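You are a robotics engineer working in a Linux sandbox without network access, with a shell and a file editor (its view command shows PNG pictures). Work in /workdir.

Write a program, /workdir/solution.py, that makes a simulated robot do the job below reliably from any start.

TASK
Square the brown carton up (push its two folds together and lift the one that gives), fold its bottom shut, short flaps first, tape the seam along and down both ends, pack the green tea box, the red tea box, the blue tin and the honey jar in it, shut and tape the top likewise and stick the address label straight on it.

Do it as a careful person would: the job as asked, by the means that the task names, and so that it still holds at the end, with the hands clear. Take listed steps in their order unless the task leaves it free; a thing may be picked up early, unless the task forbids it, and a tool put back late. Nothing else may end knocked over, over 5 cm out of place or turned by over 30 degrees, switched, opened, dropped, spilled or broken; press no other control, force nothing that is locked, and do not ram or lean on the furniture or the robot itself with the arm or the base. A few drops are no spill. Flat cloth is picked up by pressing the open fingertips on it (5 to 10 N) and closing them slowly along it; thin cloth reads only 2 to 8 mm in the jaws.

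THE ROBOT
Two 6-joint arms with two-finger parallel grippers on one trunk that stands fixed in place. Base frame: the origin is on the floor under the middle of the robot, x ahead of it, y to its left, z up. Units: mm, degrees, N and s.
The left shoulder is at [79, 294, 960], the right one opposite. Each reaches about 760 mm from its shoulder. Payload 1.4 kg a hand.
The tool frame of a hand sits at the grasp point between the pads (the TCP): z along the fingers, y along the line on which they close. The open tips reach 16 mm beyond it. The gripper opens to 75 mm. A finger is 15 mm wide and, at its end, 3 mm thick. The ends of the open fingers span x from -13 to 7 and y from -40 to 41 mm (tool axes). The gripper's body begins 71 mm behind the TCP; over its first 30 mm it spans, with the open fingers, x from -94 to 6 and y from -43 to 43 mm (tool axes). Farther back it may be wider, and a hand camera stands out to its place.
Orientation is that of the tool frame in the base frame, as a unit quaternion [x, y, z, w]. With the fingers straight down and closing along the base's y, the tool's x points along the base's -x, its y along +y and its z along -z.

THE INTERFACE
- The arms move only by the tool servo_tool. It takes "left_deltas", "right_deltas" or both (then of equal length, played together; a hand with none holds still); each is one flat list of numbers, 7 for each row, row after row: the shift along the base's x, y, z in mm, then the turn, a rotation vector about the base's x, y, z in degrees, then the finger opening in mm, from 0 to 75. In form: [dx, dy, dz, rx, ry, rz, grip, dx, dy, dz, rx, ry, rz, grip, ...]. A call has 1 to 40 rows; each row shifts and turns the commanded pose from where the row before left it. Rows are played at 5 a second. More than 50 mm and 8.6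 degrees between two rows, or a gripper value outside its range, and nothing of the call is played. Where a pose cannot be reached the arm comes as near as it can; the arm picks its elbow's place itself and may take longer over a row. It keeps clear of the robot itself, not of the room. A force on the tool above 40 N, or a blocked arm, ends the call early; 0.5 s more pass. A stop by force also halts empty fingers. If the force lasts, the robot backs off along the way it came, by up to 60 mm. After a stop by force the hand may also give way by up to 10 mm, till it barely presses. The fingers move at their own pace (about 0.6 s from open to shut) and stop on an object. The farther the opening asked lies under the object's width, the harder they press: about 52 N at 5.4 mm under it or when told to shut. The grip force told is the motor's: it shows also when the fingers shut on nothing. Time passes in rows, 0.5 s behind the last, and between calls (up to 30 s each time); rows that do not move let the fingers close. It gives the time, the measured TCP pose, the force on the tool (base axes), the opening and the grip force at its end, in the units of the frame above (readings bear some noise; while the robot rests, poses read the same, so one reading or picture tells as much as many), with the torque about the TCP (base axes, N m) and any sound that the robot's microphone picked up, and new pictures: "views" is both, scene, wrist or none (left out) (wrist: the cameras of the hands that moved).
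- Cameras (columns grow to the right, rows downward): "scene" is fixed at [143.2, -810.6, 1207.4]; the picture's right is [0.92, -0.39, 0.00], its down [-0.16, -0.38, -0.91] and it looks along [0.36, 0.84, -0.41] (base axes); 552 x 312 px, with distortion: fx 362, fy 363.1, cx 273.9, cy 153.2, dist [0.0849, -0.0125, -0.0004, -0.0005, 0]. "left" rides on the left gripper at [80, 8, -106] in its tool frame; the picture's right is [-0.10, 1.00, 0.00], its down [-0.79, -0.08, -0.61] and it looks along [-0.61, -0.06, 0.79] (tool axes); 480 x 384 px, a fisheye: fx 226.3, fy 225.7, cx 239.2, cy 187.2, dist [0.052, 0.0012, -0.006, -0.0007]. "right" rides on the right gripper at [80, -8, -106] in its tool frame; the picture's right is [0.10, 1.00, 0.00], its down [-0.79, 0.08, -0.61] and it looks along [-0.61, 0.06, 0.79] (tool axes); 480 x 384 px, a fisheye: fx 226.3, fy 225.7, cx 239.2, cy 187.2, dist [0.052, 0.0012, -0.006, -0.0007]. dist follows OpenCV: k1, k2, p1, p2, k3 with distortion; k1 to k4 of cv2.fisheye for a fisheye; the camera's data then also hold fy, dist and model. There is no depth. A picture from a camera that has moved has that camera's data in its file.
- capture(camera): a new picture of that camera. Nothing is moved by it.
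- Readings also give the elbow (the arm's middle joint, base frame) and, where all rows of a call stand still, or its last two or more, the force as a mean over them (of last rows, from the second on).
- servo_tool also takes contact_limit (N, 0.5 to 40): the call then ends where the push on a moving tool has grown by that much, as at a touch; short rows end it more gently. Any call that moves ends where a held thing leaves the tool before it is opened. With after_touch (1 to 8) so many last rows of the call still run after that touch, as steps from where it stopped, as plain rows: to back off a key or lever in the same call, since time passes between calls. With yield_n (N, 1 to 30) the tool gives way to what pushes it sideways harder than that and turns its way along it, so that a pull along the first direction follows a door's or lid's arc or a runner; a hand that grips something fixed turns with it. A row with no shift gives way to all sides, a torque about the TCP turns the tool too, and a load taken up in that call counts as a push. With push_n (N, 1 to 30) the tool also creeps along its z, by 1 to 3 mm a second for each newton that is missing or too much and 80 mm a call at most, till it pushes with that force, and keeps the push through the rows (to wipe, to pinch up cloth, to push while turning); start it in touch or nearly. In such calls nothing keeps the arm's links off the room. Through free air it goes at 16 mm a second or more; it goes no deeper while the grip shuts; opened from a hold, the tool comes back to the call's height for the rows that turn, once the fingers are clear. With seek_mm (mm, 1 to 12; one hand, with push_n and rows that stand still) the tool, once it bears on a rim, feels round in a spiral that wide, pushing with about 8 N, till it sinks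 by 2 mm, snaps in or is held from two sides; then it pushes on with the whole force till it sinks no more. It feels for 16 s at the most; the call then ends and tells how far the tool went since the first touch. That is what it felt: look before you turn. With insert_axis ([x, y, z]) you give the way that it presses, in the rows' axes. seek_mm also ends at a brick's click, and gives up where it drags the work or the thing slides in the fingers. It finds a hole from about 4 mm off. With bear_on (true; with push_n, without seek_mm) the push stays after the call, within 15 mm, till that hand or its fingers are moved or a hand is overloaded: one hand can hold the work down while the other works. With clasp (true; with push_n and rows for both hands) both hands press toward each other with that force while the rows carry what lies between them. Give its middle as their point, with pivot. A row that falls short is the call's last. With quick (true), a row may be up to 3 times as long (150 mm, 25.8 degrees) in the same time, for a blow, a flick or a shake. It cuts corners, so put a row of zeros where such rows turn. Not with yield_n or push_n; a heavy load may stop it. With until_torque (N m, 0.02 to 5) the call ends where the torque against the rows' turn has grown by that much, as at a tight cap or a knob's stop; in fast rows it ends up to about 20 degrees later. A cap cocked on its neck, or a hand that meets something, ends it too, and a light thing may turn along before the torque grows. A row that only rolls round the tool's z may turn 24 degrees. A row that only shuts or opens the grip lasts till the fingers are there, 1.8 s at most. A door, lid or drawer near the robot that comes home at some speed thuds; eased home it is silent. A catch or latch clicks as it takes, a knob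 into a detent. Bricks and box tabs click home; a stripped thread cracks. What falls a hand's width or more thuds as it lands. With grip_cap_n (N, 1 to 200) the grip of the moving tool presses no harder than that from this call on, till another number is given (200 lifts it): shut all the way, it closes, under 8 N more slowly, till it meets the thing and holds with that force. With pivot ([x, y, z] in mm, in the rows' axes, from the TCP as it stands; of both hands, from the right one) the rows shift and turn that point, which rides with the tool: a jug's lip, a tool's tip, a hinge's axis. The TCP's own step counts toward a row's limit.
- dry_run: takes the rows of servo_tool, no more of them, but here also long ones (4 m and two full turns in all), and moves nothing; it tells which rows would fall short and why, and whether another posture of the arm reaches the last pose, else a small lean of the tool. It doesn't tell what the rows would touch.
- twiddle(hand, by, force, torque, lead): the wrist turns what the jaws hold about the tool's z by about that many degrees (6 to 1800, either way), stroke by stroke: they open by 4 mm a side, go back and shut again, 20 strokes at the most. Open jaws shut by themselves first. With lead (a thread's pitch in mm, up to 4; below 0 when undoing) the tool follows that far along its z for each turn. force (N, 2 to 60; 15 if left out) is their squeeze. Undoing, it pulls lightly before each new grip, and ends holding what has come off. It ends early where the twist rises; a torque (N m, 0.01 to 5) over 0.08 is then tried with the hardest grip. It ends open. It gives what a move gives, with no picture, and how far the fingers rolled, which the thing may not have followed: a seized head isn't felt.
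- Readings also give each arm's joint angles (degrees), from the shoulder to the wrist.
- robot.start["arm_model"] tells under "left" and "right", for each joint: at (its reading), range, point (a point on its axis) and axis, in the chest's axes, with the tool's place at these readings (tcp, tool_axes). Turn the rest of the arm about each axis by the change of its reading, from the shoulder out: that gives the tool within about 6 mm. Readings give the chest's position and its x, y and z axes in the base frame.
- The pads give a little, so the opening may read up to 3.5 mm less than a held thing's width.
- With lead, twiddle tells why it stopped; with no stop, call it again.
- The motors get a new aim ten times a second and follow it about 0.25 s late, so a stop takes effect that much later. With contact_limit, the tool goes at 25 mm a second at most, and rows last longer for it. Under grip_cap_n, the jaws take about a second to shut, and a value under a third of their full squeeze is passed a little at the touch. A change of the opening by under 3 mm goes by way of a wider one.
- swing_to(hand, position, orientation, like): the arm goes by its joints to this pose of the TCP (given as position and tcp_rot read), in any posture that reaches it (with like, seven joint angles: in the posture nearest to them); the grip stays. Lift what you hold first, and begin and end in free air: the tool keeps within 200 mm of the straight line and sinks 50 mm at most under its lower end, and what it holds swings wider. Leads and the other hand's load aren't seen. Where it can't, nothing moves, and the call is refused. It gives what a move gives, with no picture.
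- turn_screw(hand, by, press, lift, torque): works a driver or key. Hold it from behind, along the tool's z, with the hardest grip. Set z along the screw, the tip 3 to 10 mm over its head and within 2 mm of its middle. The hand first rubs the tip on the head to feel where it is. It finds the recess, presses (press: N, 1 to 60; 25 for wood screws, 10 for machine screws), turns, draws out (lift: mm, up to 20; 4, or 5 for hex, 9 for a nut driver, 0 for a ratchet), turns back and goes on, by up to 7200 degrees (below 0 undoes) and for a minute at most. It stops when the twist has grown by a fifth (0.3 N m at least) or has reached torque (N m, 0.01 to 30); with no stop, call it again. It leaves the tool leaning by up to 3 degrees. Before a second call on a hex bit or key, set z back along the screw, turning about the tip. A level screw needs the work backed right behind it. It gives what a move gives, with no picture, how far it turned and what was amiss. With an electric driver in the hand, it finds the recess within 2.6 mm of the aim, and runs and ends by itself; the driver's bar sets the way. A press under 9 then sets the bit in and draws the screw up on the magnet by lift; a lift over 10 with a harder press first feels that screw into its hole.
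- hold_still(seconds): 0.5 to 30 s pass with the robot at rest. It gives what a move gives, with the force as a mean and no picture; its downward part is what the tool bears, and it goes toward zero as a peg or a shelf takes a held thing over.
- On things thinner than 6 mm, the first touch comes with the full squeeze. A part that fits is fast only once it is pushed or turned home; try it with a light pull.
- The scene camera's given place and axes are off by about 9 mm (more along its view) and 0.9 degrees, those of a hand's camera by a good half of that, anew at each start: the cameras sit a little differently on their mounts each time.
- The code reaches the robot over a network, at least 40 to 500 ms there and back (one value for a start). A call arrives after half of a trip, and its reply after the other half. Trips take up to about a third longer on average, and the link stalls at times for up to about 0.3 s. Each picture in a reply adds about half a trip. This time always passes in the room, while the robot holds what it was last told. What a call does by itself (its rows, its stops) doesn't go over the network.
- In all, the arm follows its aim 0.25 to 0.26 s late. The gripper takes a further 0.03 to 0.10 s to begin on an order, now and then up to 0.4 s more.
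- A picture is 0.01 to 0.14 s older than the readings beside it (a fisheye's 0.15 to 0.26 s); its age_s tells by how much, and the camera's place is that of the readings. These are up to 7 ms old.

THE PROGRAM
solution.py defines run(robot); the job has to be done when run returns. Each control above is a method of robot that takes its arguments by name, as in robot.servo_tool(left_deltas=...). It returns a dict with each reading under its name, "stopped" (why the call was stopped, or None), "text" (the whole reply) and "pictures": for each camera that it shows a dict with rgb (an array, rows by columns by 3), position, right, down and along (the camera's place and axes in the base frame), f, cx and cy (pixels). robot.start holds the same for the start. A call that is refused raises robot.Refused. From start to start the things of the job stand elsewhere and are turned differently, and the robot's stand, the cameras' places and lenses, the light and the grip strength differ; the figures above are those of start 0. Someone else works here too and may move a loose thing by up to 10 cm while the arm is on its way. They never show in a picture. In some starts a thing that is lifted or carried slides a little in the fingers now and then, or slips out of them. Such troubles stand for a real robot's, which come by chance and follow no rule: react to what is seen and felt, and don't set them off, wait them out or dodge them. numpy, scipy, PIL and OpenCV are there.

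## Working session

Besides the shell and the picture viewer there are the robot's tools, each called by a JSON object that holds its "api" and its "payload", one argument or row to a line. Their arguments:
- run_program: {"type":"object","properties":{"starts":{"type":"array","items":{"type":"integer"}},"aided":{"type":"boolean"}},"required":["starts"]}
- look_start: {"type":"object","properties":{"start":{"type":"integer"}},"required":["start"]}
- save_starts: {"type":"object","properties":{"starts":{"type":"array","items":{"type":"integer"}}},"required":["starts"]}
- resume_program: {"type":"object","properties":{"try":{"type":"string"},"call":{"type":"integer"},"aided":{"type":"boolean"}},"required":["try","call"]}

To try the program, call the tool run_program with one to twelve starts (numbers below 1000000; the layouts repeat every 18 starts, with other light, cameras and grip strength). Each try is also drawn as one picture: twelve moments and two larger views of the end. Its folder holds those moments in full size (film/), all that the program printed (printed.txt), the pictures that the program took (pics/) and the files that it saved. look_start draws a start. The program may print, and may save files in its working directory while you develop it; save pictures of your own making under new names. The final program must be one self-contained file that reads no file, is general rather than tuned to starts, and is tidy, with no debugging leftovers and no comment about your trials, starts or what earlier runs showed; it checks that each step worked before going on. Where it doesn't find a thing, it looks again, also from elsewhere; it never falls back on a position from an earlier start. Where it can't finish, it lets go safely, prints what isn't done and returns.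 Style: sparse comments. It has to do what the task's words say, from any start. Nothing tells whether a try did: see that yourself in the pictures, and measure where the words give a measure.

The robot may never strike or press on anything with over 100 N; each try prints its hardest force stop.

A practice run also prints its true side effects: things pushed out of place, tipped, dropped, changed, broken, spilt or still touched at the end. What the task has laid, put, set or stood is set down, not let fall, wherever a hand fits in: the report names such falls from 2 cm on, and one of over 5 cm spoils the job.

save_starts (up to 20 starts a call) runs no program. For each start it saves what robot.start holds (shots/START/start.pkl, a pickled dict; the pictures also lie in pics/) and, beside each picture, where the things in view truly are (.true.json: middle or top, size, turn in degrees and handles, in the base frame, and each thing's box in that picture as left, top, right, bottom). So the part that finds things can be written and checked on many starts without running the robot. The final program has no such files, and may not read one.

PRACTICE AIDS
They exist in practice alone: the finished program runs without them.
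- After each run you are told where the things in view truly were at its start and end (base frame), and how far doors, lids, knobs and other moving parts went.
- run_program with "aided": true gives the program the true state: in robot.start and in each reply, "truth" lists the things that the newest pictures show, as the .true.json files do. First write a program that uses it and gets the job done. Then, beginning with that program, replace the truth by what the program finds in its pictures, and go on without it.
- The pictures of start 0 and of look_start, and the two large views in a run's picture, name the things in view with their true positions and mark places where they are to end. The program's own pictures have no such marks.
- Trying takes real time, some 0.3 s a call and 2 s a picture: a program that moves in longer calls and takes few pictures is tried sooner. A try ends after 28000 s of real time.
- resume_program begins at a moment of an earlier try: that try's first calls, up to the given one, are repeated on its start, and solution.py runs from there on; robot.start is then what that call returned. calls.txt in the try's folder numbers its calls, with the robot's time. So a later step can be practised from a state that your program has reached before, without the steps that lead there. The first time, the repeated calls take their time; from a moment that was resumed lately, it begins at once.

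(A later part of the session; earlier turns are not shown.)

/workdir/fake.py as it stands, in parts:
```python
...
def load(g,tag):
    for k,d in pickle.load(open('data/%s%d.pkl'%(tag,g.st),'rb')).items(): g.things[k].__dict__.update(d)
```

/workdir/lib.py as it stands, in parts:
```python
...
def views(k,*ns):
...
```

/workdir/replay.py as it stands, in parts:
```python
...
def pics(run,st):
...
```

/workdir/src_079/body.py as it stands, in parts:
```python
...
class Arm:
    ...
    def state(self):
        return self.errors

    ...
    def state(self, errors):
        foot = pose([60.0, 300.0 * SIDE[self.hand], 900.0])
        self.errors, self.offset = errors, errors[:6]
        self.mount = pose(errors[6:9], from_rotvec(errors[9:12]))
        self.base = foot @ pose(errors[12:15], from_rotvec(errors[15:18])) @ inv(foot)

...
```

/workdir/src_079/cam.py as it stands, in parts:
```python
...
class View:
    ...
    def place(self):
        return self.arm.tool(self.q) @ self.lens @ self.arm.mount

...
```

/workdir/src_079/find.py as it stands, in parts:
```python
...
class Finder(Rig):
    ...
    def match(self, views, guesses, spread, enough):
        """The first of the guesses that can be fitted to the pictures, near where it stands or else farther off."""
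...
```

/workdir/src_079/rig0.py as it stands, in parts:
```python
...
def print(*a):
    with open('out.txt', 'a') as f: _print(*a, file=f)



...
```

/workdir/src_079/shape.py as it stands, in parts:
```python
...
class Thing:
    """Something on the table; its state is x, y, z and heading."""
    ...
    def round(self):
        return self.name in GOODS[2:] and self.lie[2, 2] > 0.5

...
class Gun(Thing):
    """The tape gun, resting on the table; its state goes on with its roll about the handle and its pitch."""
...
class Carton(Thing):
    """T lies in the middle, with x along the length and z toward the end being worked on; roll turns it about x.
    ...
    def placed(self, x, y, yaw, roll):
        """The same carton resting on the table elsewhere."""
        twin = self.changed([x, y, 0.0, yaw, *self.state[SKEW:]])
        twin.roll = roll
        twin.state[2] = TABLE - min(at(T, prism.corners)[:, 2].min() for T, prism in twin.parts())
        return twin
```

{"api": "run_program", "payload": {
  "starts": [225,153,171],
  "aided": true
}}

```text
start 225: the program ran to its end; ended at 960 s after 333 calls; force stops 0; side effects: none; picture: runs/080_start225/film.png
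truly, at the start (base frame, mm): brown carton middle [372.0, -291.0, 742.0], turned -84.0 degrees; green tea box middle [369.0, 155.0, 760.0], turned 95.0 degrees; brown carton inside top [328.0, -296.0, 818.0], turned -84.0 degrees; red tea box middle [249.0, 121.0, 760.0], turned 86.0 degrees; blue tin middle [282.0, 29.0, 760.0], turned 179.0 degrees; honey jar middle [264.0, -61.0, 760.0], turned -51.0 degrees; address label middle [409.0, -50.0, 815.0], turned -112.0 degrees; brown carton left wall middle [368.0, -256.0, 748.0], turned to 2.0 degrees (shut 90.0, open 0.0); brown carton left bottom flap middle [284.0, -266.0, 748.0], turned to 0.0 degrees (shut 90.0, open 0.0); brown carton front bottom flap middle [284.0, -301.0, 742.0], turned to 0.0 degrees (shut 90.0, open 0.0); brown carton left top flap middle [453.0, -247.0, 748.0], turned to 0.0 degrees (shut 90.0, open 0.0); label feeder middle [433.0, -60.0, 777.0], turned -112.0 degrees; brown carton front top flap middle [460.0, -281.0, 742.0], turned to 0.0 degrees (shut 90.0, open 0.0); brown carton back wall middle [389.0, -440.0, 751.0], turned to 178.0 degrees (shut 90.0, open 0.0); brown carton back bottom flap middle [301.0, -450.0, 751.0], turned to 0.0 degrees (shut 90.0, open 0.0); brown carton back top flap middle [477.0, -430.0, 751.0], turned to 0.0 degrees (shut 90.0, open 0.0)
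truly, at the end (base frame, mm): brown carton middle [465.0, -241.0, 792.0], turned -70.0 degrees; green tea box middle [369.0, 155.0, 760.0], turned 95.0 degrees; red tea box middle [249.0, 121.0, 760.0], turned 86.0 degrees; blue tin middle [282.0, 29.0, 760.0], turned 179.0 degrees; honey jar middle [264.0, -61.0, 760.0], turned -51.0 degrees; address label middle [409.0, -50.0, 815.0], turned -112.0 degrees; brown carton left top flap middle [354.0, -163.0, 877.0], turned to 0.6 degrees (shut 90.0, open 0.0); brown carton back top flap middle [322.0, -294.0, 881.0], turned to 1.2 degrees (shut 90.0, open 0.0); brown carton right top flap middle [432.0, -373.0, 877.0], turned to -0.0 degrees (shut 90.0, open 0.0); brown carton left wall middle [354.0, -163.0, 792.0], turned to 89.8 degrees (shut 90.0, open 0.0); brown carton front top flap middle [465.0, -241.0, 881.0], turned to 0.8 degrees (shut 90.0, open 0.0); brown carton back wall middle [321.0, -295.0, 792.0], turned to 90.2 degrees (shut 90.0, open 0.0); brown carton right wall middle [432.0, -373.0, 792.0], turned to 89.8 degrees (shut 90.0, open 0.0); brown carton left bottom flap middle [367.0, -199.0, 746.0], turned to 89.8 degrees (shut 90.0, open 0.0); brown carton right bottom flap middle [419.0, -337.0, 745.0], turned to 89.8 degrees (shut 90.0, open 0.0); brown carton back bottom flap middle [357.0, -281.0, 742.0], turned to 90.1 degrees (shut 90.0, open 0.0)
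truly, parts that move: brown carton left wall turns from 90 (shut) to 0 (open) degrees: 2 at the start, 2 to 128.5 on the way, 89.8 at the end; brown carton left bottom flap turns from 90 (shut) to 0 (open) degrees: 0 at the start, 0 to 153.8 on the way, 89.8 at the end; brown carton front bottom flap turns from 90 (shut) to 0 (open) degrees: 0 at the start, -2 to 90.3 on the way, 90.1 at the end; brown carton left top flap turns from 90 (shut) to 0 (open) degrees: 0 at the start, 0 to 0.8 on the way, 0.6 at the end; brown carton front top flap turns from 90 (shut) to 0 (open) degrees: 0 at the start, -1.9 to 1.3 on the way, 0.8 at the end; brown carton back wall turns from 90 (shut) to 0 (open) degrees: 178 at the start, 51.5 to 178 on the way, 90.2 at the end; brown carton back bottom flap turns from 90 (shut) to 0 (open) degrees: 0 at the start, -8.6 to 90.3 on the way, 90.1 at the end; brown carton back top flap turns from 90 (shut) to 0 (open) degrees: 0 at the start, 0 to 1.6 on the way, 1.2 at the end

start 153: the program ran to its end; ended at 1056 s after 401 calls; force stops 0; side effects: none; picture: runs/080_start153/film.png
truly, at the start (base frame, mm): brown carton middle [372.0, -291.0, 742.0], turned -84.0 degrees; green tea box middle [369.0, 155.0, 760.0], turned 95.0 degrees; brown carton inside top [328.0, -296.0, 818.0], turned -84.0 degrees; red tea box middle [249.0, 121.0, 760.0], turned 86.0 degrees; blue tin middle [282.0, 29.0, 760.0], turned 179.0 degrees; honey jar middle [264.0, -61.0, 760.0], turned -51.0 degrees; address label middle [409.0, -50.0, 815.0], turned -112.0 degrees; label feeder middle [433.0, -60.0, 777.0], turned -112.0 degrees; brown carton left bottom flap middle [284.0, -266.0, 748.0], turned to 0.0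 degrees (shut 90.0, open 0.0); brown carton left wall middle [368.0, -256.0, 748.0], turned to 2.0 degrees (shut 90.0, open 0.0); brown carton front bottom flap middle [284.0, -301.0, 742.0], turned to 0.0 degrees (shut 90.0, open 0.0); brown carton left top flap middle [453.0, -247.0, 748.0], turned to 0.0 degrees (shut 90.0, open 0.0); brown carton front top flap middle [460.0, -281.0, 742.0], turned to 0.0 degrees (shut 90.0, open 0.0); brown carton back bottom flap middle [301.0, -450.0, 751.0], turned to 0.0 degrees (shut 90.0, open 0.0); brown carton back wall middle [389.0, -440.0, 751.0], turned to 178.0 degrees (shut 90.0, open 0.0); brown carton right bottom flap middle [309.0, -485.0, 744.0], turned to -0.0 degrees (shut 90.0, open 0.0)
truly, at the end (base frame, mm): brown carton middle [464.0, -242.0, 792.0], turned -70.0 degrees; green tea box middle [369.0, 155.0, 760.0], turned 95.0 degrees; red tea box middle [249.0, 121.0, 760.0], turned 86.0 degrees; blue tin middle [282.0, 29.0, 760.0], turned 179.0 degrees; honey jar middle [264.0, -61.0, 760.0], turned -51.0 degrees; address label middle [409.0, -50.0, 815.0], turned -112.0 degrees; brown carton left top flap middle [354.0, -164.0, 877.0], turned to 0.8 degrees (shut 90.0, open 0.0); brown carton back top flap middle [320.0, -295.0, 881.0], turned to 0.9 degrees (shut 90.0, open 0.0); brown carton right top flap middle [430.0, -374.0, 877.0], turned to -0.1 degrees (shut 90.0, open 0.0); brown carton back wall middle [320.0, -295.0, 792.0], turned to 90.3 degrees (shut 90.0, open 0.0); brown carton left wall middle [353.0, -164.0, 792.0], turned to 89.7 degrees (shut 90.0, open 0.0); brown carton front top flap middle [464.0, -243.0, 881.0], turned to 0.4 degrees (shut 90.0, open 0.0); brown carton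 right wall middle [430.0, -374.0, 792.0], turned to 89.7 degrees (shut 90.0, open 0.0); brown carton left bottom flap middle [367.0, -200.0, 746.0], turned to 89.8 degrees (shut 90.0, open 0.0); brown carton right bottom flap middle [417.0, -338.0, 746.0], turned to 89.8 degrees (shut 90.0, open 0.0); brown carton back bottom flap middle [355.0, -282.0, 742.0], turned to 90.1 degrees (shut 90.0, open 0.0)
truly, parts that move: brown carton left bottom flap turns from 90 (shut) to 0 (open) degrees: 0 at the start, 0 to 153.2 on the way, 89.8 at the end; brown carton left wall turns from 90 (shut) to 0 (open) degrees: 2 at the start, 2 to 128.1 on the way, 89.7 at the end; brown carton front bottom flap turns from 90 (shut) to 0 (open) degrees: 0 at the start, -3.9 to 90.3 on the way, 90.1 at the end; brown carton left top flap turns from 90 (shut) to 0 (open) degrees: 0 at the start, 0 to 1 on the way, 0.8 at the end; brown carton front top flap turns from 90 (shut) to 0 (open) degrees: 0 at the start, -2.3 to 1.3 on the way, 0.4 at the end; brown carton back bottom flap turns from 90 (shut) to 0 (open) degrees: 0 at the start, -8.2 to 90.3 on the way, 90.1 at the end; brown carton back wall turns from 90 (shut) to 0 (open) degrees: 178 at the start, 51.9 to 178 on the way, 90.3 at the end; brown carton right bottom flap turns from 90 (shut) to 0 (open) degrees: -0 at the start, -0.2 to 99.8 on the way, 89.8 at the end

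start 171: the program ran to its end; ended at 945 s after 334 calls; force stops 0; side effects: none; picture: runs/080_start171/film.png
truly, at the start (base frame, mm): brown carton middle [372.0, -291.0, 742.0], turned -84.0 degrees; green tea box middle [369.0, 155.0, 760.0], turned 95.0 degrees; brown carton inside top [328.0, -296.0, 818.0], turned -84.0 degrees; red tea box middle [249.0, 121.0, 760.0], turned 86.0 degrees; blue tin middle [282.0, 29.0, 760.0], turned 179.0 degrees; honey jar middle [264.0, -61.0, 760.0], turned -51.0 degrees; address label middle [409.0, -50.0, 815.0], turned -112.0 degrees; brown carton left wall middle [368.0, -256.0, 748.0], turned to 2.0 degrees (shut 90.0, open 0.0); brown carton left bottom flap middle [284.0, -266.0, 748.0], turned to 0.0 degrees (shut 90.0, open 0.0); brown carton left top flap middle [453.0, -247.0, 748.0], turned to 0.0 degrees (shut 90.0, open 0.0); brown carton front bottom flap middle [284.0, -301.0, 742.0], turned to 0.0 degrees (shut 90.0, open 0.0); brown carton front top flap middle [460.0, -281.0, 742.0], turned to 0.0 degrees (shut 90.0, open 0.0); brown carton back wall middle [389.0, -440.0, 751.0], turned to 178.0 degrees (shut 90.0, open 0.0); brown carton back bottom flap middle [301.0, -450.0, 751.0], turned to 0.0 degrees (shut 90.0, open 0.0); label feeder middle [433.0, -60.0, 777.0], turned -112.0 degrees; brown carton back top flap middle [477.0, -430.0, 751.0], turned to 0.0 degrees (shut 90.0, open 0.0)
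truly, at the end (base frame, mm): brown carton middle [465.0, -242.0, 792.0], turned -69.0 degrees; green tea box middle [369.0, 155.0, 760.0], turned 95.0 degrees; red tea box middle [249.0, 121.0, 760.0], turned 86.0 degrees; blue tin middle [282.0, 29.0, 760.0], turned 179.0 degrees; honey jar middle [264.0, -61.0, 760.0], turned -51.0 degrees; address label middle [409.0, -50.0, 815.0], turned -112.0 degrees; brown carton left top flap middle [353.0, -166.0, 877.0], turned to 0.8 degrees (shut 90.0, open 0.0); brown carton back top flap middle [323.0, -298.0, 881.0], turned to 0.9 degrees (shut 90.0, open 0.0); brown carton right top flap middle [434.0, -374.0, 877.0], turned to -0.0 degrees (shut 90.0, open 0.0); brown carton left wall middle [353.0, -166.0, 792.0], turned to 89.8 degrees (shut 90.0, open 0.0); brown carton back wall middle [322.0, -298.0, 792.0], turned to 90.2 degrees (shut 90.0, open 0.0); brown carton front top flap middle [464.0, -242.0, 881.0], turned to 1.4 degrees (shut 90.0, open 0.0); brown carton right wall middle [434.0, -374.0, 792.0], turned to 89.8 degrees (shut 90.0, open 0.0); label feeder middle [433.0, -60.0, 777.0], turned -112.0 degrees; brown carton right bottom flap middle [420.0, -339.0, 745.0], turned to 89.7 degrees (shut 90.0, open 0.0); red tape gun middle [346.0, -630.0, 769.0], turned 1.0 degrees
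truly, parts that move: brown carton left wall turns from 90 (shut) to 0 (open) degrees: 2 at the start, 2 to 128.9 on the way, 89.8 at the end; brown carton left bottom flap turns from 90 (shut) to 0 (open) degrees: 0 at the start, 0 to 153.2 on the way, 89.8 at the end; brown carton left top flap turns from 90 (shut) to 0 (open) degrees: 0 at the start, 0 to 1.1 on the way, 0.8 at the end; brown carton front bottom flap turns from 90 (shut) to 0 (open) degrees: 0 at the start, -3.7 to 90.3 on the way, 90 at the end; brown carton front top flap turns from 90 (shut) to 0 (open) degrees: 0 at the start, -1.5 to 1.4 on the way, 1.4 at the end; brown carton back wall turns from 90 (shut) to 0 (open) degrees: 178 at the start, 51.1 to 178 on the way, 90.2 at the end; brown carton back bottom flap turns from 90 (shut) to 0 (open) degrees: 0 at the start, -8.7 to 90.3 on the way, 90.1 at the end; brown carton back top flap turns from 90 (shut) to 0 (open) degrees: 0 at the start, -0.2 to 1.5 on the way, 0.9 at the end
```

```bash
cd /workdir && cp final_079.py solution.py; for s in 225 153 171; do echo == $s; grep -E "why|TROUBLE|\['|==|lead|EXC" runs/080_start$s/out.txt | cut -c1-260; done
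```

```text
== 225
#38 t134 == s1 [2 0 0 0 0] dC[-0 0 -0][0 -0 -0] lw2
why pin l 2.2
#93 t314 == s2 [83 1 -1 0 1] dC[1 0 1][-0 0 0] lw83
#104 t354 lead 2.6 dC[-40 50 22][-85 35 34] lw77
#110 t370 == s3 [77 1 1 0 -2] dC[-0 -1 -2][-0 -0 0] lw77
#123 t398 lead 2.6 dC[1 12 -2][-0 -0 1] bb2 lw90
#208 t632 == s4 [90 87 45 94 37] dC[-1 -1 0][0 0 0] bb44 fb38 lb93 lw90 rb86
#269 ['heard: snap']
#288 t824 == s5 [90 90 90 90 90]
why deed l 6.0 6:room14=-0.4
#327 t945 lead 2.6 dC[-5 24 -1][0 0 -8] lw90
#333 t960 == s6 [91 -3 -2 -2 -1] dC[-1 -0 1][-0 -0 -0] lw90
== 153
#38 t124 == s1 [2 0 0 0 0] dC[-0 0 -0][0 -0 -0] lw2
#93 t293 == s2 [82 -0 -1 0 0] dC[2 0 2][0 0 0] lw82
#103 t328 lead 2.6 dC[-37 49 20][-85 35 34] lw76
#109 t343 == s3 [77 0 -0 1 -2] dC[0 -1 -2][-0 -0 0] lw76
#122 t368 lead 2.6 dC[-4 13 -2][-0 -0 0] lw91
#205 t581 == s4 [90 87 46 93 35] dC[-0 -2 0][0 0 0] bb44 fb37 lb92 lw90 rb86
#230 ['heard: thud', 'stopped in row 33 (right hand): the held thing left the tool; the commanded pose is now the measured one']
#232 TROUBLE a move was cut short seal:2007 tape:1959 travel:1114 travel:943 move:848 play:867
#340 ['heard: snap']
#358 t919 == s5 [90 90 90 90 90]
why deed l 4.7 6:room11=-0.2
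#395 t1042 lead 2.5 dC[-1 22 -1][0 0 -9] lw90
#401 t1056 == s6 [91 -3 -2 -1 -1] dC[-1 -0 -1][-0 -0 -0] lw90
== 171
#38 t124 == s1 [2 0 0 0 0] dC[0 0 -0][0 -0 -0] lw2
why pin l 2.0 1:room48=0.1
#91 t298 == s2 [84 1 -2 1 1] dC[1 1 1][0 0 0] lw84
#102 t336 lead 2.5 dC[-43 50 19][-85 36 35] lw79
#108 t352 == s3 [79 2 -0 2 -2] dC[-1 0 -2][-0 -0 0] lw79
#121 t381 lead 2.5 dC[2 13 -2][-0 -0 0] lw90
#207 t613 == s4 [90 87 46 92 37] dC[0 -1 -0][-0 0 0] bb44 fb37 lb93 lw90 rb86
#269 ['heard: snap']
#289 t791 == s5 [90 90 90 90 90]
why deed l 1.7 5:carton6=0.3
why deed l 5.1 6:room11=-0.3
#328 t930 lead 2.5 dC[0 22 -1][0 0 -8] lw90
#334 t945 == s6 [91 -3 -2 -2 -1] dC[-2 0 -0][-0 0 -0] lw90
```

{"api": "save_starts", "payload": {
  "starts": [225]
}}

```text
shots/225: start.pkl, pics/000_scene.true.json, pics/000_right.true.json, pics/000_left.true.json
```

```bash
cd /workdir && cat src/find.py; sed -n 1,56p src/carton.py; sed -n 75,199p src/shape.py
```

```text
PARK = np.array([-25.0, 5.0, 85.0, 75.0, 90.0, 0.0])
UNSEEN = [STAND, MAST, box(np.eye(4), [0, -2000, 0], [2000, 2000, 830]),
          box(pose([500, -280, TABLE], turn(Y, 36)), [0, -330, 0], [100, 330, 340])]
OVERVIEW = {'left': [(600, 30), (600, 230), (450, 340), (310, 230), (330, 30)], 'right': [(470, -620), (620, -300), (400, -200)]}
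GAUGING = {  # postures that tell the joints' errors apart while the middle of the table is in view
    'left': [(49, 40, 68, 71, 77, -85), (46, 43, 75, 44, 47, -98), (26, 38, 124, -51, 16, -101), (19, 25, 146, -69, 22, -100),
             (23, -12, 139, -10, 47, -68), (50, 2, 132, -17, 84, 7), (20, 25, 142, -53, 42, 96), (52, 14, 126, -25, 71, 84),
             (48, 61, 41, 58, 84, 44), (10, 50, 69, 74, 53, 14)],
    'right': [(37, 49, 73, 79, 139, 11), (35, 45, 63, 78, 97, 53), (36, 10, 132, 2, 134, 99), (51, 5, 145, -2, 147, -9),
              (41, 4, 141, 35, 118, -101), (-18, 47, 58, 78, 60, -88), (-32, -3, 140, 9, 30, -97), (-49, 28, 124, 66, 25, -33),
              (-26, -23, 121, 70, 32, 3), (-37, 39, 90, 80, 67, -20)]}
WHERE = {  # the hand that sees it best, the middle and half range of x, y and heading, and the search's grain
    'carton': ('right', (430, -240, -90), (230, 230, 45), 20),
    'leaflet': ('right', (630, -260, -90), (190, 230, 20), 16),
    'tape gun': ('right', (510, -570, 10), (270, 230, 60), 11),
    'label feeder': ('left', (590, 90, -90), (280, 280, 50), 14),
    'green tea box': ('left', (480, 120, 0), (320, 330, 90), 13),
    'red tea box': ('left', (480, 120, 0), (320, 330, 90), 13),
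    'blue tin': ('left', (480, 120, 0), (320, 330, 0), 5),
    'honey jar': ('left', (480, 120, 0), (320, 330, 0), 5),
}


def slack(thing):
    return [15.0, 15.0, 0.0, 6.0 * (not thing.round)]


def tint(views):
    """Sets each camera's gains roughly by the colour of its own fingers."""
    P = grid((-35, -25, -15), (-37, 37), (-60, -50, -40))
    for arm in {view.arm for view in views}:
        rgb = np.vstack([sample(v.raw, v.project(at(arm.tool(v.q), P))) for v in views if v.arm is arm]).mean(0)
        arm.gain = np.float32(FINGER_RGB * rgb[1] / rgb)


def balance(views, carton):
    """Sets each camera's gains by the colour of the flat carton."""
    P = at(carton.T, grid(range(-140, 141, 20), [4], range(-80, 81, 20)))
    for arm in {view.arm for view in views}:
        rgb = np.vstack([view.colours(P) for view in views if view.arm is arm])
        if len(rgb) > 30:
            arm.gain = np.float32(arm.gain * CARD_RGB / np.median(rgb, 0))


def table_edge(views, boxes):
    """The x from which on the bare places have the table's colour."""
    xs = np.arange(100.0, 520.0, 4.0)
    P, like, seen = grid(xs, range(-600, 301, 10), [TABLE]).reshape(len(xs), -1, 3), 0.0, 0.0
    for view in views:
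        px = view.project(P)
        weight = sample(view.clear, px) * (gaps(P, boxes) > 25.0)
        like = like + (weight * likeness(sample(view.rgb, px), TEAL)).sum(1)
        seen = seen + weight.sum(1)
    return xs[np.argmin(np.cumsum(like - 0.3 * seen))]


def find_fallen(views, guess, others, edge):
    """How well one of the goods shows by its outline on the bare table, and how it lies; one view only trims the guess."""
    def covered(view, things, points):
        eye = view.T[:3, 3]
        return np.isfinite([prism.cast(at(inv(T), eye), (points - eye) @ T[:3, :3]) for t in things for T, prism in t.parts()]).any(0)

    def fitted(thing):
        def overlap(tried):
            met = bare[:, near] * [covered(view, [tried], P[near]) for view in views]
            return np.minimum(met, vivid[:, near]).sum() / (np.maximum(met, vivid[:, near]).sum() + 30.0)

        near = np.linalg.norm(P - thing.state[:3], axis=-1) < 100.0
        steps = grid((0, -1, 1), (0, -1, 1), [0], [0] if thing.round else (0, -1.5, 1.5))
        for size in (10, 7, 5, 3, 2, 1):
            thing = max(map(thing.changed, thing.state + size * steps), key=overlap)
        return overlap(thing), thing

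    P = (guess.state[:3] + grid(range(-300, 301, 4), range(-300, 301, 4), [22])).reshape(151, 151, 3)
    bare = np.array([cv2.erode(sample(v.clear, v.project(P)) * ~covered(v, others, P) * (P[..., 0] > edge), None) for v in views])
    rgb = np.array([sample(v.rgb, v.project(P)) for v in views])
    vivid = bare * likeness(rgb, dict(zip(GOODS, (GREEN, RED))).get(guess.name, VIVID)) * (1.0 - 0.7 * likeness(rgb, CARD))
    if len(views) == 1:
        return fitted(guess)
    share = lambda like, size: cv2.blur(like.sum(0) / (bare.sum(0) + 0.5), (size, size))
    x, y, _ = P.reshape(-1, 3)[((share(vivid, 10) - share(vivid, 36)) * share(bare * likeness(rgb, TEAL), 36)).argmax()]
    return max((fitted(t) for yaw in range(0, 180, 45) for t in guess.toppled([x, y, TABLE, yaw])), key=lambda f: f[0])


class Finder(Rig):
    """Keeps track of the things on the table."""

    def __init__(self, robot):
        super().__init__(robot)
        self.things, self.edge, self.idle, self.confirmed = {}, None, {}, None

    @property
    def carton(self):
        return self.things['carton']

    def others(self, *names):
        return [thing for name, thing in self.things.items() if name not in names]

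    def boxes(self, *without):
        if self.edge is None:
            return UNSEEN
        return [STAND, MAST] + [TOP] * ('table' not in without) + [b for thing in self.others(*without) for b in thing.boxes()]

    def park(self, *hands):
        for h in hands:
            if np.abs(self.aim[h] - PARK).max() > 0.1:
                self.travel(h, PARK)

    def travel(self, h, goal, grip=None, **options):
        """Moves the other hand out of the way first, if it is idle and in the way."""
        goal, rest = goal if np.ndim(goal) == 1 else self.reach(h, goal), other(h)
        if self.aim[rest] is self.idle.get(rest):
            if self.arm[h].clearance(np.linspace(self.aim[h], goal, 12)[4:], 75.0, [], other=self.shape(rest)).min() < 4.0:
                self.idle = {}
                self.park(rest)
        super().travel(h, goal, grip, **options)

    def view(self, h):
        shapes = [self.shape(hand) for hand in HANDS]
        return View(self.now['pictures'][h], self.arm[h], self.q[h], *map(np.concatenate, zip(*shapes)))

    def look(self, h, target, distance=280.0, towards=Z):
        self.travel(h, self.vantage(h, target, distance, towards))
        self.jaws(h, 75.0, views='wrist')
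        self.idle[h] = self.aim[h]
        return self.view(h)

    def locate(self, views, thing, ranges, grain):
        """Searches round where the thing is thought to be, coarsely and then finely."""
        size = max(np.linalg.norm(at(T, prism.corners)[:, :2] - thing.state[:2], axis=1).max() for T, prism in thing.parts())
        steps = np.array([grain, grain, np.degrees(1.5 * grain / size)])
        taken = [t.state[:2] for t in self.others(thing.name) if t.name in GOODS and thing.name in GOODS]
        for fineness in (1.0, 0.4):
            tried = [np.linspace(-r, r, 1 + 2 * int(np.ceil(r / s / fineness))) for r, s in zip(ranges, steps)]
            score = search(views, thing, *tried, max(4.0, 0.8 * fineness * grain), taken)
            ranges = np.minimum(ranges, 1.6 * steps)
        return score

    def find(self, name, views):
        """Searches the thing's whole part of the table, with more pictures from other sides if need be."""
        h, (x, y, yaw), ranges, grain = WHERE[name]
        views = [view for view in views if view.arm.hand == h or name in ('carton', 'leaflet')]
        for side in (None, -0.5 * X + 0.4 * Y, -0.5 * X - 0.4 * Y):
            if side is not None:
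                self.park(other(h))
                views = [self.look(h, [*spot, TABLE], 330.0, Z + side) for spot in OVERVIEW[h]]
            thing = Carton(x, y, yaw) if name == 'carton' else Gun(x, y, yaw) if name == 'tape gun' else Thing(name, [x, y, TABLE, yaw])
            if views and self.locate(views, thing, ranges, grain) > (0.38 if name in GOODS else 0.24):
                self.things[name] = thing
                return thing
        raise Failed(f'the {name} is not to be seen')

    def match(self, views, guesses, spread, enough):
        """The first of the guesses that can be fitted to the pictures, near where it stands or else farther off."""
        name, tried = guesses[0].name, []
        if guesses[0].fallen:
            score, thing = find_fallen(views, guesses[0], self.others(name), self.edge)
            self.show('fallen %.2f %s %s' % (score, thing.state.round(), thing.lie[2, 3]), [])
            return thing if score > enough else None
        grain, turns = (WHERE[name][3], WHERE[name][2][2]) if name in WHERE else (12, 45)
        widest = (280, 280, min(3 * turns, 180))
        for ranges in (None, (30, 30, min(turns, 10)), (120, 120, turns), widest):
            for guess in guesses[:1] if ranges is widest else guesses:
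                thing = guess.changed(guess.state)
                if ranges:
                    self.locate(views, thing, ranges, grain)
                for _ in range(2):
                    share, count = fit(views, [thing], [spread], self.others(name), (14, 9, 6, 4, 2.5))[0]
                    if name != 'carton' or thing.roll or not read_flaps(views, thing):
                        break
                tried.append((share * (count >= 7), thing))
                if tried[-1][0] > enough + 0.2:
                    return thing
        share, thing = max(tried, key=lambda t: t[0])
        return thing if share > enough else None

    def review(self, guesses, hands, spread=None, enough=0.4, distance=230.0):
        """Looks at a thing again, from elsewhere if need be, and notes how it stands now."""
        name, centre = guesses[0].name, guesses[0].state[:3]
        for wider, side in ((1.0, -0.2 * X), (1.4, -0.6 * X), (1.4, 0.3 * X)):
            views = []
            for h in sorted(hands, key=lambda h: np.linalg.norm(self.tool(h)[:3, 3] - centre)):
                for lean in ([0.6 * SIDE[h]] if len(hands) > 1 else [0.4, -0.2]):
                    views.append(self.look(h, centre, wider * distance, Z + side + lean * Y))
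            thing = self.match(views, guesses, spread or slack(guesses[0]), enough)
            if thing:
                self.things[name] = thing
                return thing
        raise Failed(f'the {name} is not where it should be')

    def unmoved(self, h, name):
        """Looks from where the hand hovers, notes the thing's place and tells whether that is much as before."""
        before, confirmed, self.confirmed = self.things[name], self.confirmed, None
        same = lambda thing: thing and np.abs(wrap(thing.state - before.state)).max() < 8.0
        self.jaws(h, self.grip[h], views='wrist')
        thing = self.match([self.view(h)], [before], slack(before), 0.4)
        if same(thing):
            self.things[name] = thing
        elif before is not confirmed:
            if same(self.review([thing or before], [h])):
                self.confirmed = self.things[name]
            return False
        return True

    def survey(self):
        """Finds everything, and gauges both arms on it."""
        high, views, arms = [self.view(h) for h in HANDS], [], list(self.arm.values())
        for h in HANDS:
            self.park(other(h))
            high += [self.look(h, [*spot, TABLE], 330.0) for spot in OVERVIEW[h]]
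            for q in GAUGING[h]:
                self.travel(h, np.array(q, float), views='wrist', rest=2, step=40.0)
                views.append(self.view(h))
        views += high
        tint(views)
        carton = self.find('carton', high)
        for used, reaches in ((high, (25, 18, 12, 8)), (views, (20, 14, 9, 6, 4))):
            balance(views, carton)
            fit(used, [carton], [slack(carton)], (), reaches, arms)
        balance(views, carton)
        for name in list(WHERE)[1:]:
            self.find(name, high)
        things, leaflet = self.others('leaflet'), self.things['leaflet']
        if fit(views, things, [slack(t) for t in things], [leaflet], (7, 4, 2.5, 2.5), arms)[0][0] < 0.6:
            raise Failed('the pictures of the carton do not agree')
        fit(views, [leaflet], [slack(leaflet)], things, (10, 6, 4))
        self.edge = table_edge(high, [b for thing in things for b in thing.boxes()])


def tips(attitudes, point=TIP):
    return pose(R=np.array(attitudes)) @ pose(-np.asarray(point, float))


def best(plans, enough=-np.inf):
    """What goes with the least cost, or with the first that is low enough."""
    least = np.inf, None
    for plan in plans:
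        least = min(least, plan, key=lambda p: p[0])
        if least[0] < enough:
            break
    return least[1]


def lifted(T, height):
    return pose(height * Z) @ T


PINS = tips([turn(Y, -lean) @ turn(X, tilt) @ axes(-Z, -X) for tilt in (27, 31, 35) for lean in range(10, 35, 6)])
HOOKS = tips([axes([-sd(28), lean, -cd(28)], -Y) for lean in (0, -0.15, 0.15, -0.3, 0.3)], TIP - 39 * Y)
FORKS = {h: tips([turn(X, roll) @ axes(s * X, Y) @ turn(Y, lean) for roll in range(0, 360, 15) for lean in range(-50, 41, 5)])
         for h, s in SIDE.items()}
PINCHES = {s: pose(R=np.array([turn(Y, s * lean) @ axes(-Z, c * X) for lean in range(0, 115, 5) for c in (1, -1)])) for s in (1, -1)}
BITES = np.array([pose(x * X, turn(Y, lean) @ axes(-Z, c * X)) @ pose(-6 * Z)
                  for x in range(-80, 81, 20) for lean in range(-100, 101, 5) for c in (1, -1)])
STRIP = np.array([-20.0, -125.0, 4.0])
PINNING = np.array([0.0, 2.0, -7.5])
SKEWS = (2.1, 12, 25, 40, 55, 72, 90)
FOOT = grid((-75, 75), (-42, 42), [0])
BENCH = np.array([412.0, -170.0, -54.0])


def ground(carton):
    """Frame on the table under the middle of the lying carton's front wall."""
    return pose([*at(carton.T, carton.wall(FRONT)[:3, 3])[:2], TABLE], turn(Z, carton.state[3]))


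def on_fold(skew):
    """Where the hooked fingertip is as the right fold rises, and its force, in the ground frame."""
    risen = min(1.0, skew / 30.0)
    out, up = np.array([cd(skew), 0, sd(skew)]), np.array([-sd(skew), 0, cd(skew)])
    return pose([110, -102, 5 * risen - 2] + (150 - 10 * risen) * out - 4 * risen * up), 2.5 * risen * up - 5 * (1 - risen) * X


def on_flap(carton, k, angle, off=0.0, aside=0.0):
    """A frame with the carton's axes on the outside of a short flap, and the way into the flap."""
    H = carton.T @ carton.hinge(k, angle)
    return pose(at(H, [0, 4.5 + off, 59]) + aside * carton.T[:3, 1], carton.T[:3, :3]), -H[:3, 1]


class Folder(Finder):
    """Squares, moves and folds the carton."""

    bound, jammed = (), False
    def parts(self):
        T = self.T @ (spun(X, 54.5) if self.name == 'leaflet' else self.lie)
        return [(T, prism) for prism in SHAPES[self.name]]

    def boxes(self):
        return [prism.box(T) for T, prism in self.parts()]

    @property
    def breadth(self):
        return np.ptp(np.concatenate([at(self.lie, prism.corners)[:, 1] for prism in SHAPES[self.name]]))

    @property
    def round(self):
        return self.name in GOODS[2:] and self.lie[2, 2] > 0.5

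    def toppled(self, state):
        """One of the goods upright, on its side and on its end."""
        x, y, _ = SHAPES[self.name][0].corners.max(0)
        for lie in (np.eye(4), pose([0, 20, y], turn(X, 90)), pose([0, 20, x], turn(Y, 90) @ turn(X, 90))):
            twin = self.changed(state)
            twin.lie = lie
            yield twin


AXIS = 29.0


class Gun(Thing):
    """The tape gun, resting on the table; its state goes on with its roll about the handle and its pitch."""

    def __init__(self, x, y, yaw, roll=0.0, pitch=0.0):
        super().__init__('tape gun', [x, y, TABLE, yaw, roll, pitch])
        self.state[2] += TABLE - min(at(T, prism.corners)[:, 2].min() for T, prism in self.parts())

    @property
    def T(self):
        return super().T @ pose(AXIS * Z, turn(Y, self.state[5]) @ turn(X, self.state[4])) @ pose(-AXIS * Z)

    @property
    def place(self):
        return self.state[[0, 1, 3]]

    @property
    def tilt(self):
        return np.degrees(np.arccos(cd(self.state[4]) * cd(self.state[5])))

    def way(self, place):
        return np.array([*place[:2] - self.state[:2], wrap(place[2] - self.state[3])])

    def distance(self, place):
        """How far it is from lying face up at an x, y and heading."""
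        return np.linalg.norm(self.way(place) * [1.0, 1.0, 1.5]) + 4.0 * self.tilt


LENGTH, WIDTH, HEIGHT, BOARD, FLAP, FLUTE = 220.0, 150.0, 101.5, 3.5, 75.8, 7.68
LID = HEIGHT / 2 + BOARD
RIGHT, BACK, LEFT, FRONT = range(4)
SKEW, NEAR, FAR = 4, slice(5, 9), slice(9, 13)
CREASES = [HEIGHT / 2 - BOARD, HEIGHT / 2] * 2
WALLS = [slab((-n / 2 - 1, -c, -BOARD / 2), (n / 2 + 1, c, BOARD / 2), CARD) for n, c in zip([WIDTH, LENGTH] * 2, CREASES)]
FLAPS = [slab((2.8 - n / 2, 0, -BOARD / 2), (n / 2 - 2.8, FLAP, BOARD / 2), CARD) for n in [WIDTH, LENGTH] * 4]


class Carton(Thing):
    """T lies in the middle, with x along the length and z toward the end being worked on; roll turns it about x.

    The state goes on with the angle between the walls and those of the four near and the four far flaps.
    """

    def __init__(self, x, y, yaw):
        super().__init__('carton', [x, y, TABLE + 6.2, yaw, 2.1] + [0.0] * 8)
        self.roll = 90.0

    @property
    def T(self):
        return super().T @ spun(X, self.roll)

    def wall(self, k):
        skew = self.state[SKEW]
        side = pose(WIDTH / 2 * turn(Z, skew)[:, 0]) if k % 2 else pose(LENGTH / 2 * X, turn(Z, skew - 180.0))
        return spun(Z, 180.0 * (k // 2)) @ side @ pose(BOARD / 2 * Y)

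    def hinge(self, k, angle=None):
        """Frame of flap k in the carton: x along its crease, y out of the carton, z toward its edge."""
        angle = self.state[5 + k] if angle is None else angle
        return self.wall(k % 4) @ spun(Y, 180.0 * (k // 4)) @ pose(CREASES[k % 4] * Z, turn(X, angle))

    def parts(self):
        frames = np.array([self.hinge(k) for k in range(8)] + [self.wall(k) for k in range(4)])
        return list(zip(self.T @ frames @ spun(X, 90.0), FLAPS + WALLS))

    def folded(self, angles):
        state = self.state.copy()
        for k, angle in angles.items():
            state[5 + k] = angle
        return self.changed(state)

    def sheared(self, skew):
        """The same carton with its front wall left where it is."""
        state = self.state.copy()
        state[:3] = at(self.T, WIDTH / 2 * (turn(Z, skew) - turn(Z, state[SKEW]))[:, 0])
        state[SKEW] = skew
        return self.changed(state)

    def reversed(self):
        """The same carton, told from its other end."""
        order = np.array([RIGHT, FRONT, LEFT, BACK])
        twin = self.changed([*self.state[:SKEW], 180.0 - self.state[SKEW], *self.state[FAR][order], *self.state[NEAR][order]])
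        twin.roll = wrap(self.roll + 180.0)
        return twin

    @property
    def closed(self):
        return self.state[FAR].min() > 80.0

    @property
    def place(self):
        return np.array([*self.state[[0, 1, 3]], self.roll])

    def placed(self, x, y, yaw, roll):
        """The same carton resting on the table elsewhere."""
        twin = self.changed([x, y, 0.0, yaw, *self.state[SKEW:]])
        twin.roll = roll
        twin.state[2] = TABLE - min(at(T, prism.corners)[:, 2].min() for T, prism in twin.parts())
        return twin
```

```bash
cd /workdir && cat lib.py; cat t3.py
```

```text
import json,pickle,glob
for f in ('kin','body','shape','cam','rig','find','carton','tape','pack','job','dev'): exec(compile(open(f'/workdir/src/{f}.py').read(),f'/workdir/src/{f}.py','exec'))
print=_print
np.set_printoptions(precision=1, suppress=True, linewidth=200)
from PIL import Image
def start(i): return pickle.load(open(f'/workdir/shots/{i}/start.pkl','rb'))
def truth(i):
    T={}
    for c in ['scene','right','left']:
        for t in json.load(open(f'/workdir/shots/{i}/pics/000_{c}.true.json'))['things']: T[t['name']]=t
    return T
def rundir(k):
    if k==-1: return sorted(glob.glob('/workdir/runs/*'))[-1]
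    if isinstance(k,tuple): return sorted(glob.glob(f'/workdir/runs/{k[0]:03d}_*start{k[1]}'))[0]
    return sorted(glob.glob(f'/workdir/runs/{int(k):03d}_*'))[0]
def log(k):
    out=[]
    with open(rundir(k)+'/log.pkl','rb') as f:
        while True:
            try: out.append(pickle.load(f))
            except EOFError: return out
def ortho(v,z,x0,x1,y0,y1,res=2):
    xs=np.arange(x1,x0,-res); ys=np.arange(y1,y0,-res)
    P=np.stack(list(np.meshgrid(xs,ys,indexing='ij'))+[np.full((len(xs),len(ys)),z)],-1).astype(float)
    m=v.project(P).astype(np.float32)
    return cv2.remap(v.rgb,m[...,0],m[...,1],cv2.INTER_LINEAR)
def tile(ims,cols,out='/workdir/v/a.png'):
    h=max(i.shape[0] for i in ims); w=max(i.shape[1] for i in ims)
    W=np.zeros((h*((len(ims)+cols-1)//cols),w*cols,3),np.uint8)
    for k,i in enumerate(ims):
        if i.ndim==2: i=np.dstack([i]*3)
        W[k//cols*h:k//cols*h+i.shape[0],k%cols*w:k%cols*w+i.shape[1]]=i
    Image.fromarray(W).save(out)

def flat_truth(T):
    T={k.replace('brown carton ',''):v for k,v in T.items()}
    M={'brown carton':(0,0),'left wall':(-35,0),'back wall':(149.9,0),'right wall':(185.2,0),'left bottom flap':(-35,-84.9),'left top flap':(-35,84.9),'right bottom flap':(185.2,-84.9),'right top flap':(185.2,84.9),'front bottom flap':(0,-88.8),'front top flap':(0,88.8),'back bottom flap':(149.9,-88.8),'back top flap':(149.9,88.8)}
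    a=np.array([complex(*M[k]) for k in M if k in T]); b=np.array([complex(*T[k]['centre'][:2]) for k in M if k in T])
    r=np.vdot(a-a.mean(),b-b.mean()); r/=abs(r); o=b.mean()-r*a.mean()
    return pose([o.real,o.imag,740],turn(Z,np.degrees(np.angle(r))))

def plan(v,F,x0,x1,y0,y1,res=.5,grid=20):
    xs=np.arange(x0,x1,res); ys=np.arange(y1,y0,-res)
    P=np.stack(list(np.meshgrid(xs,ys))+[np.zeros((len(ys),len(xs)))],-1)
    m=v.project(at(F,P)).astype(np.float32)
    im=cv2.remap(v.rgb,m[...,0],m[...,1],cv2.INTER_CUBIC)
    if grid:
        for x in range(int(np.ceil(x0/grid))*grid,x1,grid):
            cv2.putText(im,str(x),(int((x-x0)/res)-8,10),0,.35,(255,255,0))
            for y in range(int(np.ceil(y0/grid))*grid,y1,grid):
                cv2.circle(im,(int((x-x0)/res),int((y1-y)/res)),1,(0,255,0),-1)
                cv2.putText(im,str(y),(0,int((y1-y)/res)+3),0,.35,(255,255,0))
    return im

def true_things(T):
    W={}
    for k in SHAPES:
        n={'tape gun':'red tape gun','leaflet':'carton leaflet'}.get(k,k)
        if n in T:
            t=T[n]; p=at(pose(t['centre'],turn(Z,t['yaw'])),[0,-94*(k=='leaflet'),0]); W[k]=Gun(*p[:2],t['yaw']) if k=='tape gun' else Thing(k,[*p[:2],740,t['yaw']])
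    F=flat_truth(T); W['carton']=Carton(*at(F,[75,0,0])[:2],heading(F[:3,0]))
    return W
def survey(st,cal=False):
    T,V=pickle.load(open(f'/workdir/data/s{st}.pkl','rb')); arms={h:Arm(h) for h in HANDS}; out=[]
    if cal:
        c=pickle.load(open('/workdir/cal.pkl','rb'))
        for h in HANDS: arms[h].state,arms[h].gain=c[st,h]
    for h,q,q0,pic in V:
        v=View(pic,arms[h],q,arms[h].balls(q,75),RADII); v.q0=q0; out.append(v)
    return true_things(T),arms,out
def draw(v,things,others=(),reach=2.5,sc=1):
    im=cv2.resize(np.clip(v.rgb,0,255).astype(np.uint8),None,fx=sc,fy=sc,interpolation=cv2.INTER_CUBIC)
    P,m,n,part,ok=v.edges([p for t in things for p in t.parts()],[p for t in others for p in t.parts()],reach); px=v.project(P)
    for p,a,o in zip(px,m,ok):
        p,a=[tuple(int(x) for x in (z+.5)*sc) for z in (p,a)]
        if o: cv2.line(im,p,a,(255,0,255))
        cv2.circle(im,p,1,(0,255,0) if o else (255,0,0),-1)
    return im[:int(280*sc)]
EDGES=[300,215,157,314,168,244,195,253,365,151,153,360,190,304,294,252,297,245]
class Fake:
    class Refused(Exception): pass
    fake=True
    def __init__(s,st):
        s.start=dict(start(st),text='',stopped=None); s.T={h:chain(h,np.delete(s.start[h+'_joint angles'],2))[0] for h in HANDS}; s.t=0
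    def servo_tool(s,**k):
        r=dict(s.start)
        for h in HANDS:
            for row in np.reshape(k.get(h+'_deltas',[]),(-1,7)):
                assert np.linalg.norm(row[:3])<50 and np.linalg.norm(row[3:6])<8.6,row
                s.T[h]=pose(s.T[h][:3,3]+row[:3],from_rotvec(row[3:6])@s.T[h][:3,:3])
            r[h+'_joint angles']=list(np.insert(joints(h,s.T[h])[0],2,0))
        s.t+=.7+k.get('seconds',0)+max(len(k.get(h+'_deltas',[])) for h in HANDS)/35
        r['time_s']=s.t; r['pictures']={}
        return r
    hold_still=servo_tool
def world(st,cls=None):
    g=(cls or Finder)(Fake(st)); g.things=true_things(pickle.load(open('/workdir/layouts.pkl','rb'))[st]); g.edge=EDGES[st]
    g.things.setdefault('leaflet',Thing('leaflet',[780,-200,740,-90]))
    return g
def trace(k,a,b=999,F=0,hands=HANDS):
    G=np.eye(4)
    for p in glob.glob(rundir(k)+'/state*')+glob.glob(rundir(k)+'/view*')[:1]:
        e=pickle.load(open(p,'rb')); G=e.get('self',e)['gauge']; break
    for r in log(k):
        if a<=r['n']<=b:
            T={short_name(t):t for t in r['truth']}; K,s=true_carton(T)
            if K is None: continue
            K=G@K; f=lambda v:str(np.round(v).astype(int).tolist()).replace(',','')
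            print(r['n'],'%.0f'%r['time_s'],*[h[0]+f(at(inv(K)@r['tool'][h],TIP))+F*f(10*push(r,h)@K[:3,:3]) for h in hands],'C'+f(K[:3,3]),f(Rot.from_matrix(K[:3,:3]).as_euler('ZYX',degrees=True)),'sk%.0f'%s,
              ' '.join('%s%.0f'%(''.join(w[0] for w in n.split()[:2]),t['now']) for n,t in sorted(T.items()) if 'flap' in n and abs(t['now'])>2 and abs(t['now']-90)>.6))
def views(k,*ns):
    out=[]; arms={}
    for p in sorted(glob.glob(rundir(k)+'/view*')):
        if not ns or int(p[-8:-5]) in ns:
            d=pickle.load(open(p,'rb')); v=View.__new__(View); v.__dict__.update(d); v.n=int(p[-8:-5])
            v.arm=arms.setdefault(d['arm']['hand'],Arm(d['arm']['hand'])); v.arm.__dict__.update(d['arm'])
            v.raw=cv2.GaussianBlur(v.raw.astype(np.float32),(0,0),.6); v.clear=v.clear.astype(np.float32); v.things={}
            for n,t in d['things'].items():
                v.things[n]=Carton(0,0,0) if n=='carton' else Gun(0,0,0) if n=='tape gun' else Thing(n,[]); v.things[n].__dict__.update(t)
            out.append(v)
    return out
def true_model(v):
    T={k:t for k,t in v.truth.items() if t['n']>=v.n-1}; K,a=true_carton(T); K=v.gauge@K
    e=Rot.from_matrix(K[:3,:3]).as_euler('ZYX',degrees=True); c=Carton(0,0,0); c.roll=round(e[2]/90)*90.
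    c.state=np.array([*K[:3,3],e[0],a]+[v.truth.get('%s %s flap'%(s,n),{}).get('now',0) for n in('bottom','top') for s in('right','back','left','front')])
    return c.reversed() if v.things['carton'].state[9]>45 else c
def top(g,extra=(),sc=.3,tag=''):
    im=np.full((int(800*sc),int(1300*sc),3),235,np.uint8); px=lambda P:np.int32(np.c_[(480-P[:,1])*sc,(900-P[:,0])*sc])
    cv2.fillConvexPoly(im,px(np.array([[163,416],[163,-416],[0,-416],[0,416]])),(120,120,120)); cv2.polylines(im,[px(np.array([[g.edge,480],[g.edge,-900]]))],0,(0,120,120))
    col={'carton':(170,130,90),'leaflet':(255,255,255),'tape gun':(200,0,0),'label feeder':(40,40,40),'green tea box':(0,150,0),'red tea box':(220,60,60),'blue tin':(0,0,220),'honey jar':(220,180,0)}
    for t in g.things.values():
        for T,p in t.parts(): cv2.fillConvexPoly(im,cv2.convexHull(px(at(T,p.corners))),col.get(t.name,(0,0,0)))
    for t in extra:
        for T,p in t.parts(): cv2.polylines(im,[cv2.convexHull(px(at(T,p.corners)))],1,(200,0,200))
    cv2.putText(im,tag,(2,14),0,.5,(0,0,0)); im[-1]=0; im[:,-1]=0
    return im
def push(r,h):
    q=np.delete(r[h+'_joint angles'],2); a=Arm(h); G=np.array([a.give(q,e,TIP) for e in np.eye(3)]); w=STIFFNESS/np.array([.2,.5,.35,.035,.035,.045])
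    return np.linalg.lstsq((G*w).T,(r['aim'][h]-q)*w,rcond=None)[0]
def dirs(k,a,b):
  for r in log(k):
    if a<=r['n']<=b:
        T={short_name(t):t for t in r['truth']}; K,s=true_carton(T)
        if K is not None: print(r['n'],*[h[0]+str((100*(inv(K)@r['tool'][h])[:3,[2,1]].T).round().astype(int).ravel())+str(np.delete(r[h+'_joint angles'],2).round().astype(int)) for h in HANDS])
def rows(k,a,b,hands=HANDS,thing=None,q=False):
  f=lambda v:str(np.round(v).astype(int).tolist()).replace(',','')
  calls={int(l.split()[0].strip(':.')):l for l in open(rundir(k)+'/calls.txt') if l.split()[0].strip(':.').isdigit()}
  for r in log(k):
    if a<=r['n']<=b:
        T={short_name(t):t for t in r.get('truth',[])}; K,sk=true_carton(T)
        print(r['n'],'%.0f'%r['time_s'],*[h[0]+f(at(r['tool'][h],TIP))+f(10*r['tool'][h][:3,2])+'o%.0f'%r[h+'_opening']+(f(np.delete(r[h+'_joint angles'],2))+f(r['sent'][h]-np.delete(r[h+'_joint angles'],2)) if q else '') for h in hands],
              (f(T[thing]['centre'])+(' %.0f'%T[thing].get('yaw',0))+' t%.0f'%T[thing].get('tilt',0) if thing in T else '-') if thing else '' if K is None else f(K[:3,3])+f(Rot.from_matrix(K[:3,:3]).as_euler('ZYX',degrees=True)))
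def true_gun(v):
    t=v.truth['tape gun']; return np.array([*at(v.gauge,t['centre'])[:2],TABLE,t['yaw']+heading(v.gauge[:3,0])])
from fake import *
def f(g):
    g.why=2.5
    for k,(n,s) in enumerate(g.steps()[1:]):
        s()
        if k in (0,): lib.print(k,g.carton.place[:3].round())
each(f)
```

```bash
cd /workdir && cat > t.py <<'E'
from replay import *
g,get=pics(79,225)
c,edge,th=pickle.load(open('data/cal225.pkl','rb'))
print('edge',edge,{h:c[h][0].round(1) for h in c})
e=pickle.load(open(glob.glob('runs/080_start225/state*s5.pkl')[0],'rb'))['self']
print({h:e['arm'][h]['errors'].round(1) for h in c}, e['edge'], {k:t['state'][:4].round() for k,t in e['things'].items()})
g.things={n:(Gun(*s[[0,1,3]]) if n=='tape gun' else Thing(n,s)) for n,s in th.items() if n!='carton'}
k=Carton(0,0,0); k.__dict__.update(e['things']['carton'])
out=[]
for ns,guess in (((341,338,336),k),((356,358),k.placed(385,-250,-60,-90)),((417,419),k.placed(385,-250,-60,-90)),((441,443),k.placed(385,-250,-60,-90)),((460,462),k.placed(385,-250,-80,-90)),((483,485),k.placed(385,-250,-80,-90))):
    t=g.match([get(n) for n in ns],[guess],[12.,12,2,5,4]+[3]*4+[2]*4,.3); print(ns,t and t.state.round()); out.append(t and t.__dict__)
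pickle.dump(out,open('data/c225.pkl','wb'))
for v in views((80,225))[-10:]: print(v.n,v.things['carton'].place.round())
E
time python3 t.py
```

```text
{'carton': array([ 377., -364.,  746.,  -83.]), 'leaflet': array([ 531., -368.,  740.,  -90.]), 'tape gun': array([ 344., -625.,  740.,    1.]), 'label feeder': array([ 428.,  -57.,  740., -111.]), 'green tea box': array([363., 158., 740.,  95.]), 'red tea box': array([244., 123., 740., -94.]), 'blue tin': array([276.,  31., 740.,   0.]), 'honey jar': array([259., -60., 740.,   0.])}
edge 148.0 {'left': array([-0.1,  0.6,  0.1,  0. ,  0.3, -1.9,  4.9,  3. , -7.3, -0.2,  0. , -0. , -3.1,  0.8,  0.4,  0.1, -1.2,  0.1]), 'right': array([-0.1,  0.7,  0.1,  1.3, -2.2, -2. ,  3. ,  2. ,  2.3,  0.3, -0.3, -0.2,  4.6, -0.8, -1.7,  0.1, -1.3, -0.1])}
{'left': array([-0.1,  0.5,  0.1,  0. ,  0.4, -1.9,  4.7,  2.7, -7.2, -0.3,  0. , -0. , -3.3,  0.8,  0.5,  0.1, -1.2,  0.1]), 'right': array([-0.1,  0.8,  0.1,  1.3, -2.3, -2.1,  3. ,  1.8,  2.3,  0.3, -0.3, -0.2,  4.6, -0.8, -1.3,  0. , -1.2, -0.1])} 152.0 {'carton': array([ 388., -250.,  866.,  -59.]), 'leaflet': array([ 532., -367.,  740.,  -90.]), 'label feeder': array([ 428.,  -57.,  740., -111.]), 'green tea box': array([363., 158., 740.,  95.]), 'red tea box': array([244., 123., 740.,  86.]), 'blue tin': array([276.,  31., 740.,   0.]), 'honey jar': array([260., -60., 740.,   0.]), 'tape gun': array([ 344., -625.,  740.,    2.])}
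(341, 338, 336) [ 387. -248.  866.  -59.   90.   90.   90.   90.   89.   -0.   -1.   -0.   -0.]
(356, 358) [ 384. -251.  819.  -60.   90.   90.   90.   90.   90.   -0.   -1.   -1.   -0.]
(417, 419) [ 422. -232.  819.  -56.   90.   90.   90.   90.   90.   -0.   -0.   -0.    0.]
(441, 443) [ 423. -233.  818.  -57.   90.   90.   90.   90.   90.   -1.   -1.    0.    1.]
(460, 462) [ 409. -247.  819.  -89.   89.   90.   90.   90.   90.   -0.   -1.    1.    2.]
(483, 485) None
282 [ 388. -250.  -60.    0.]
284 [ 388. -250.  -60.    0.]
286 [ 388. -250.  -60.    0.]
288 [ 388. -250.  -60.    0.]
301 [ 388. -252.  -59.  -90.]
303 [ 388. -252.  -59.  -90.]
316 [ 378. -272.  -59.    0.]
318 [ 378. -272.  -59.    0.]
331 [ 391. -266.  -69.    0.]
333 [ 391. -266.  -69.    0.]
real	0m38.936s
user	0m36.807s
sys	0m1.382s
```

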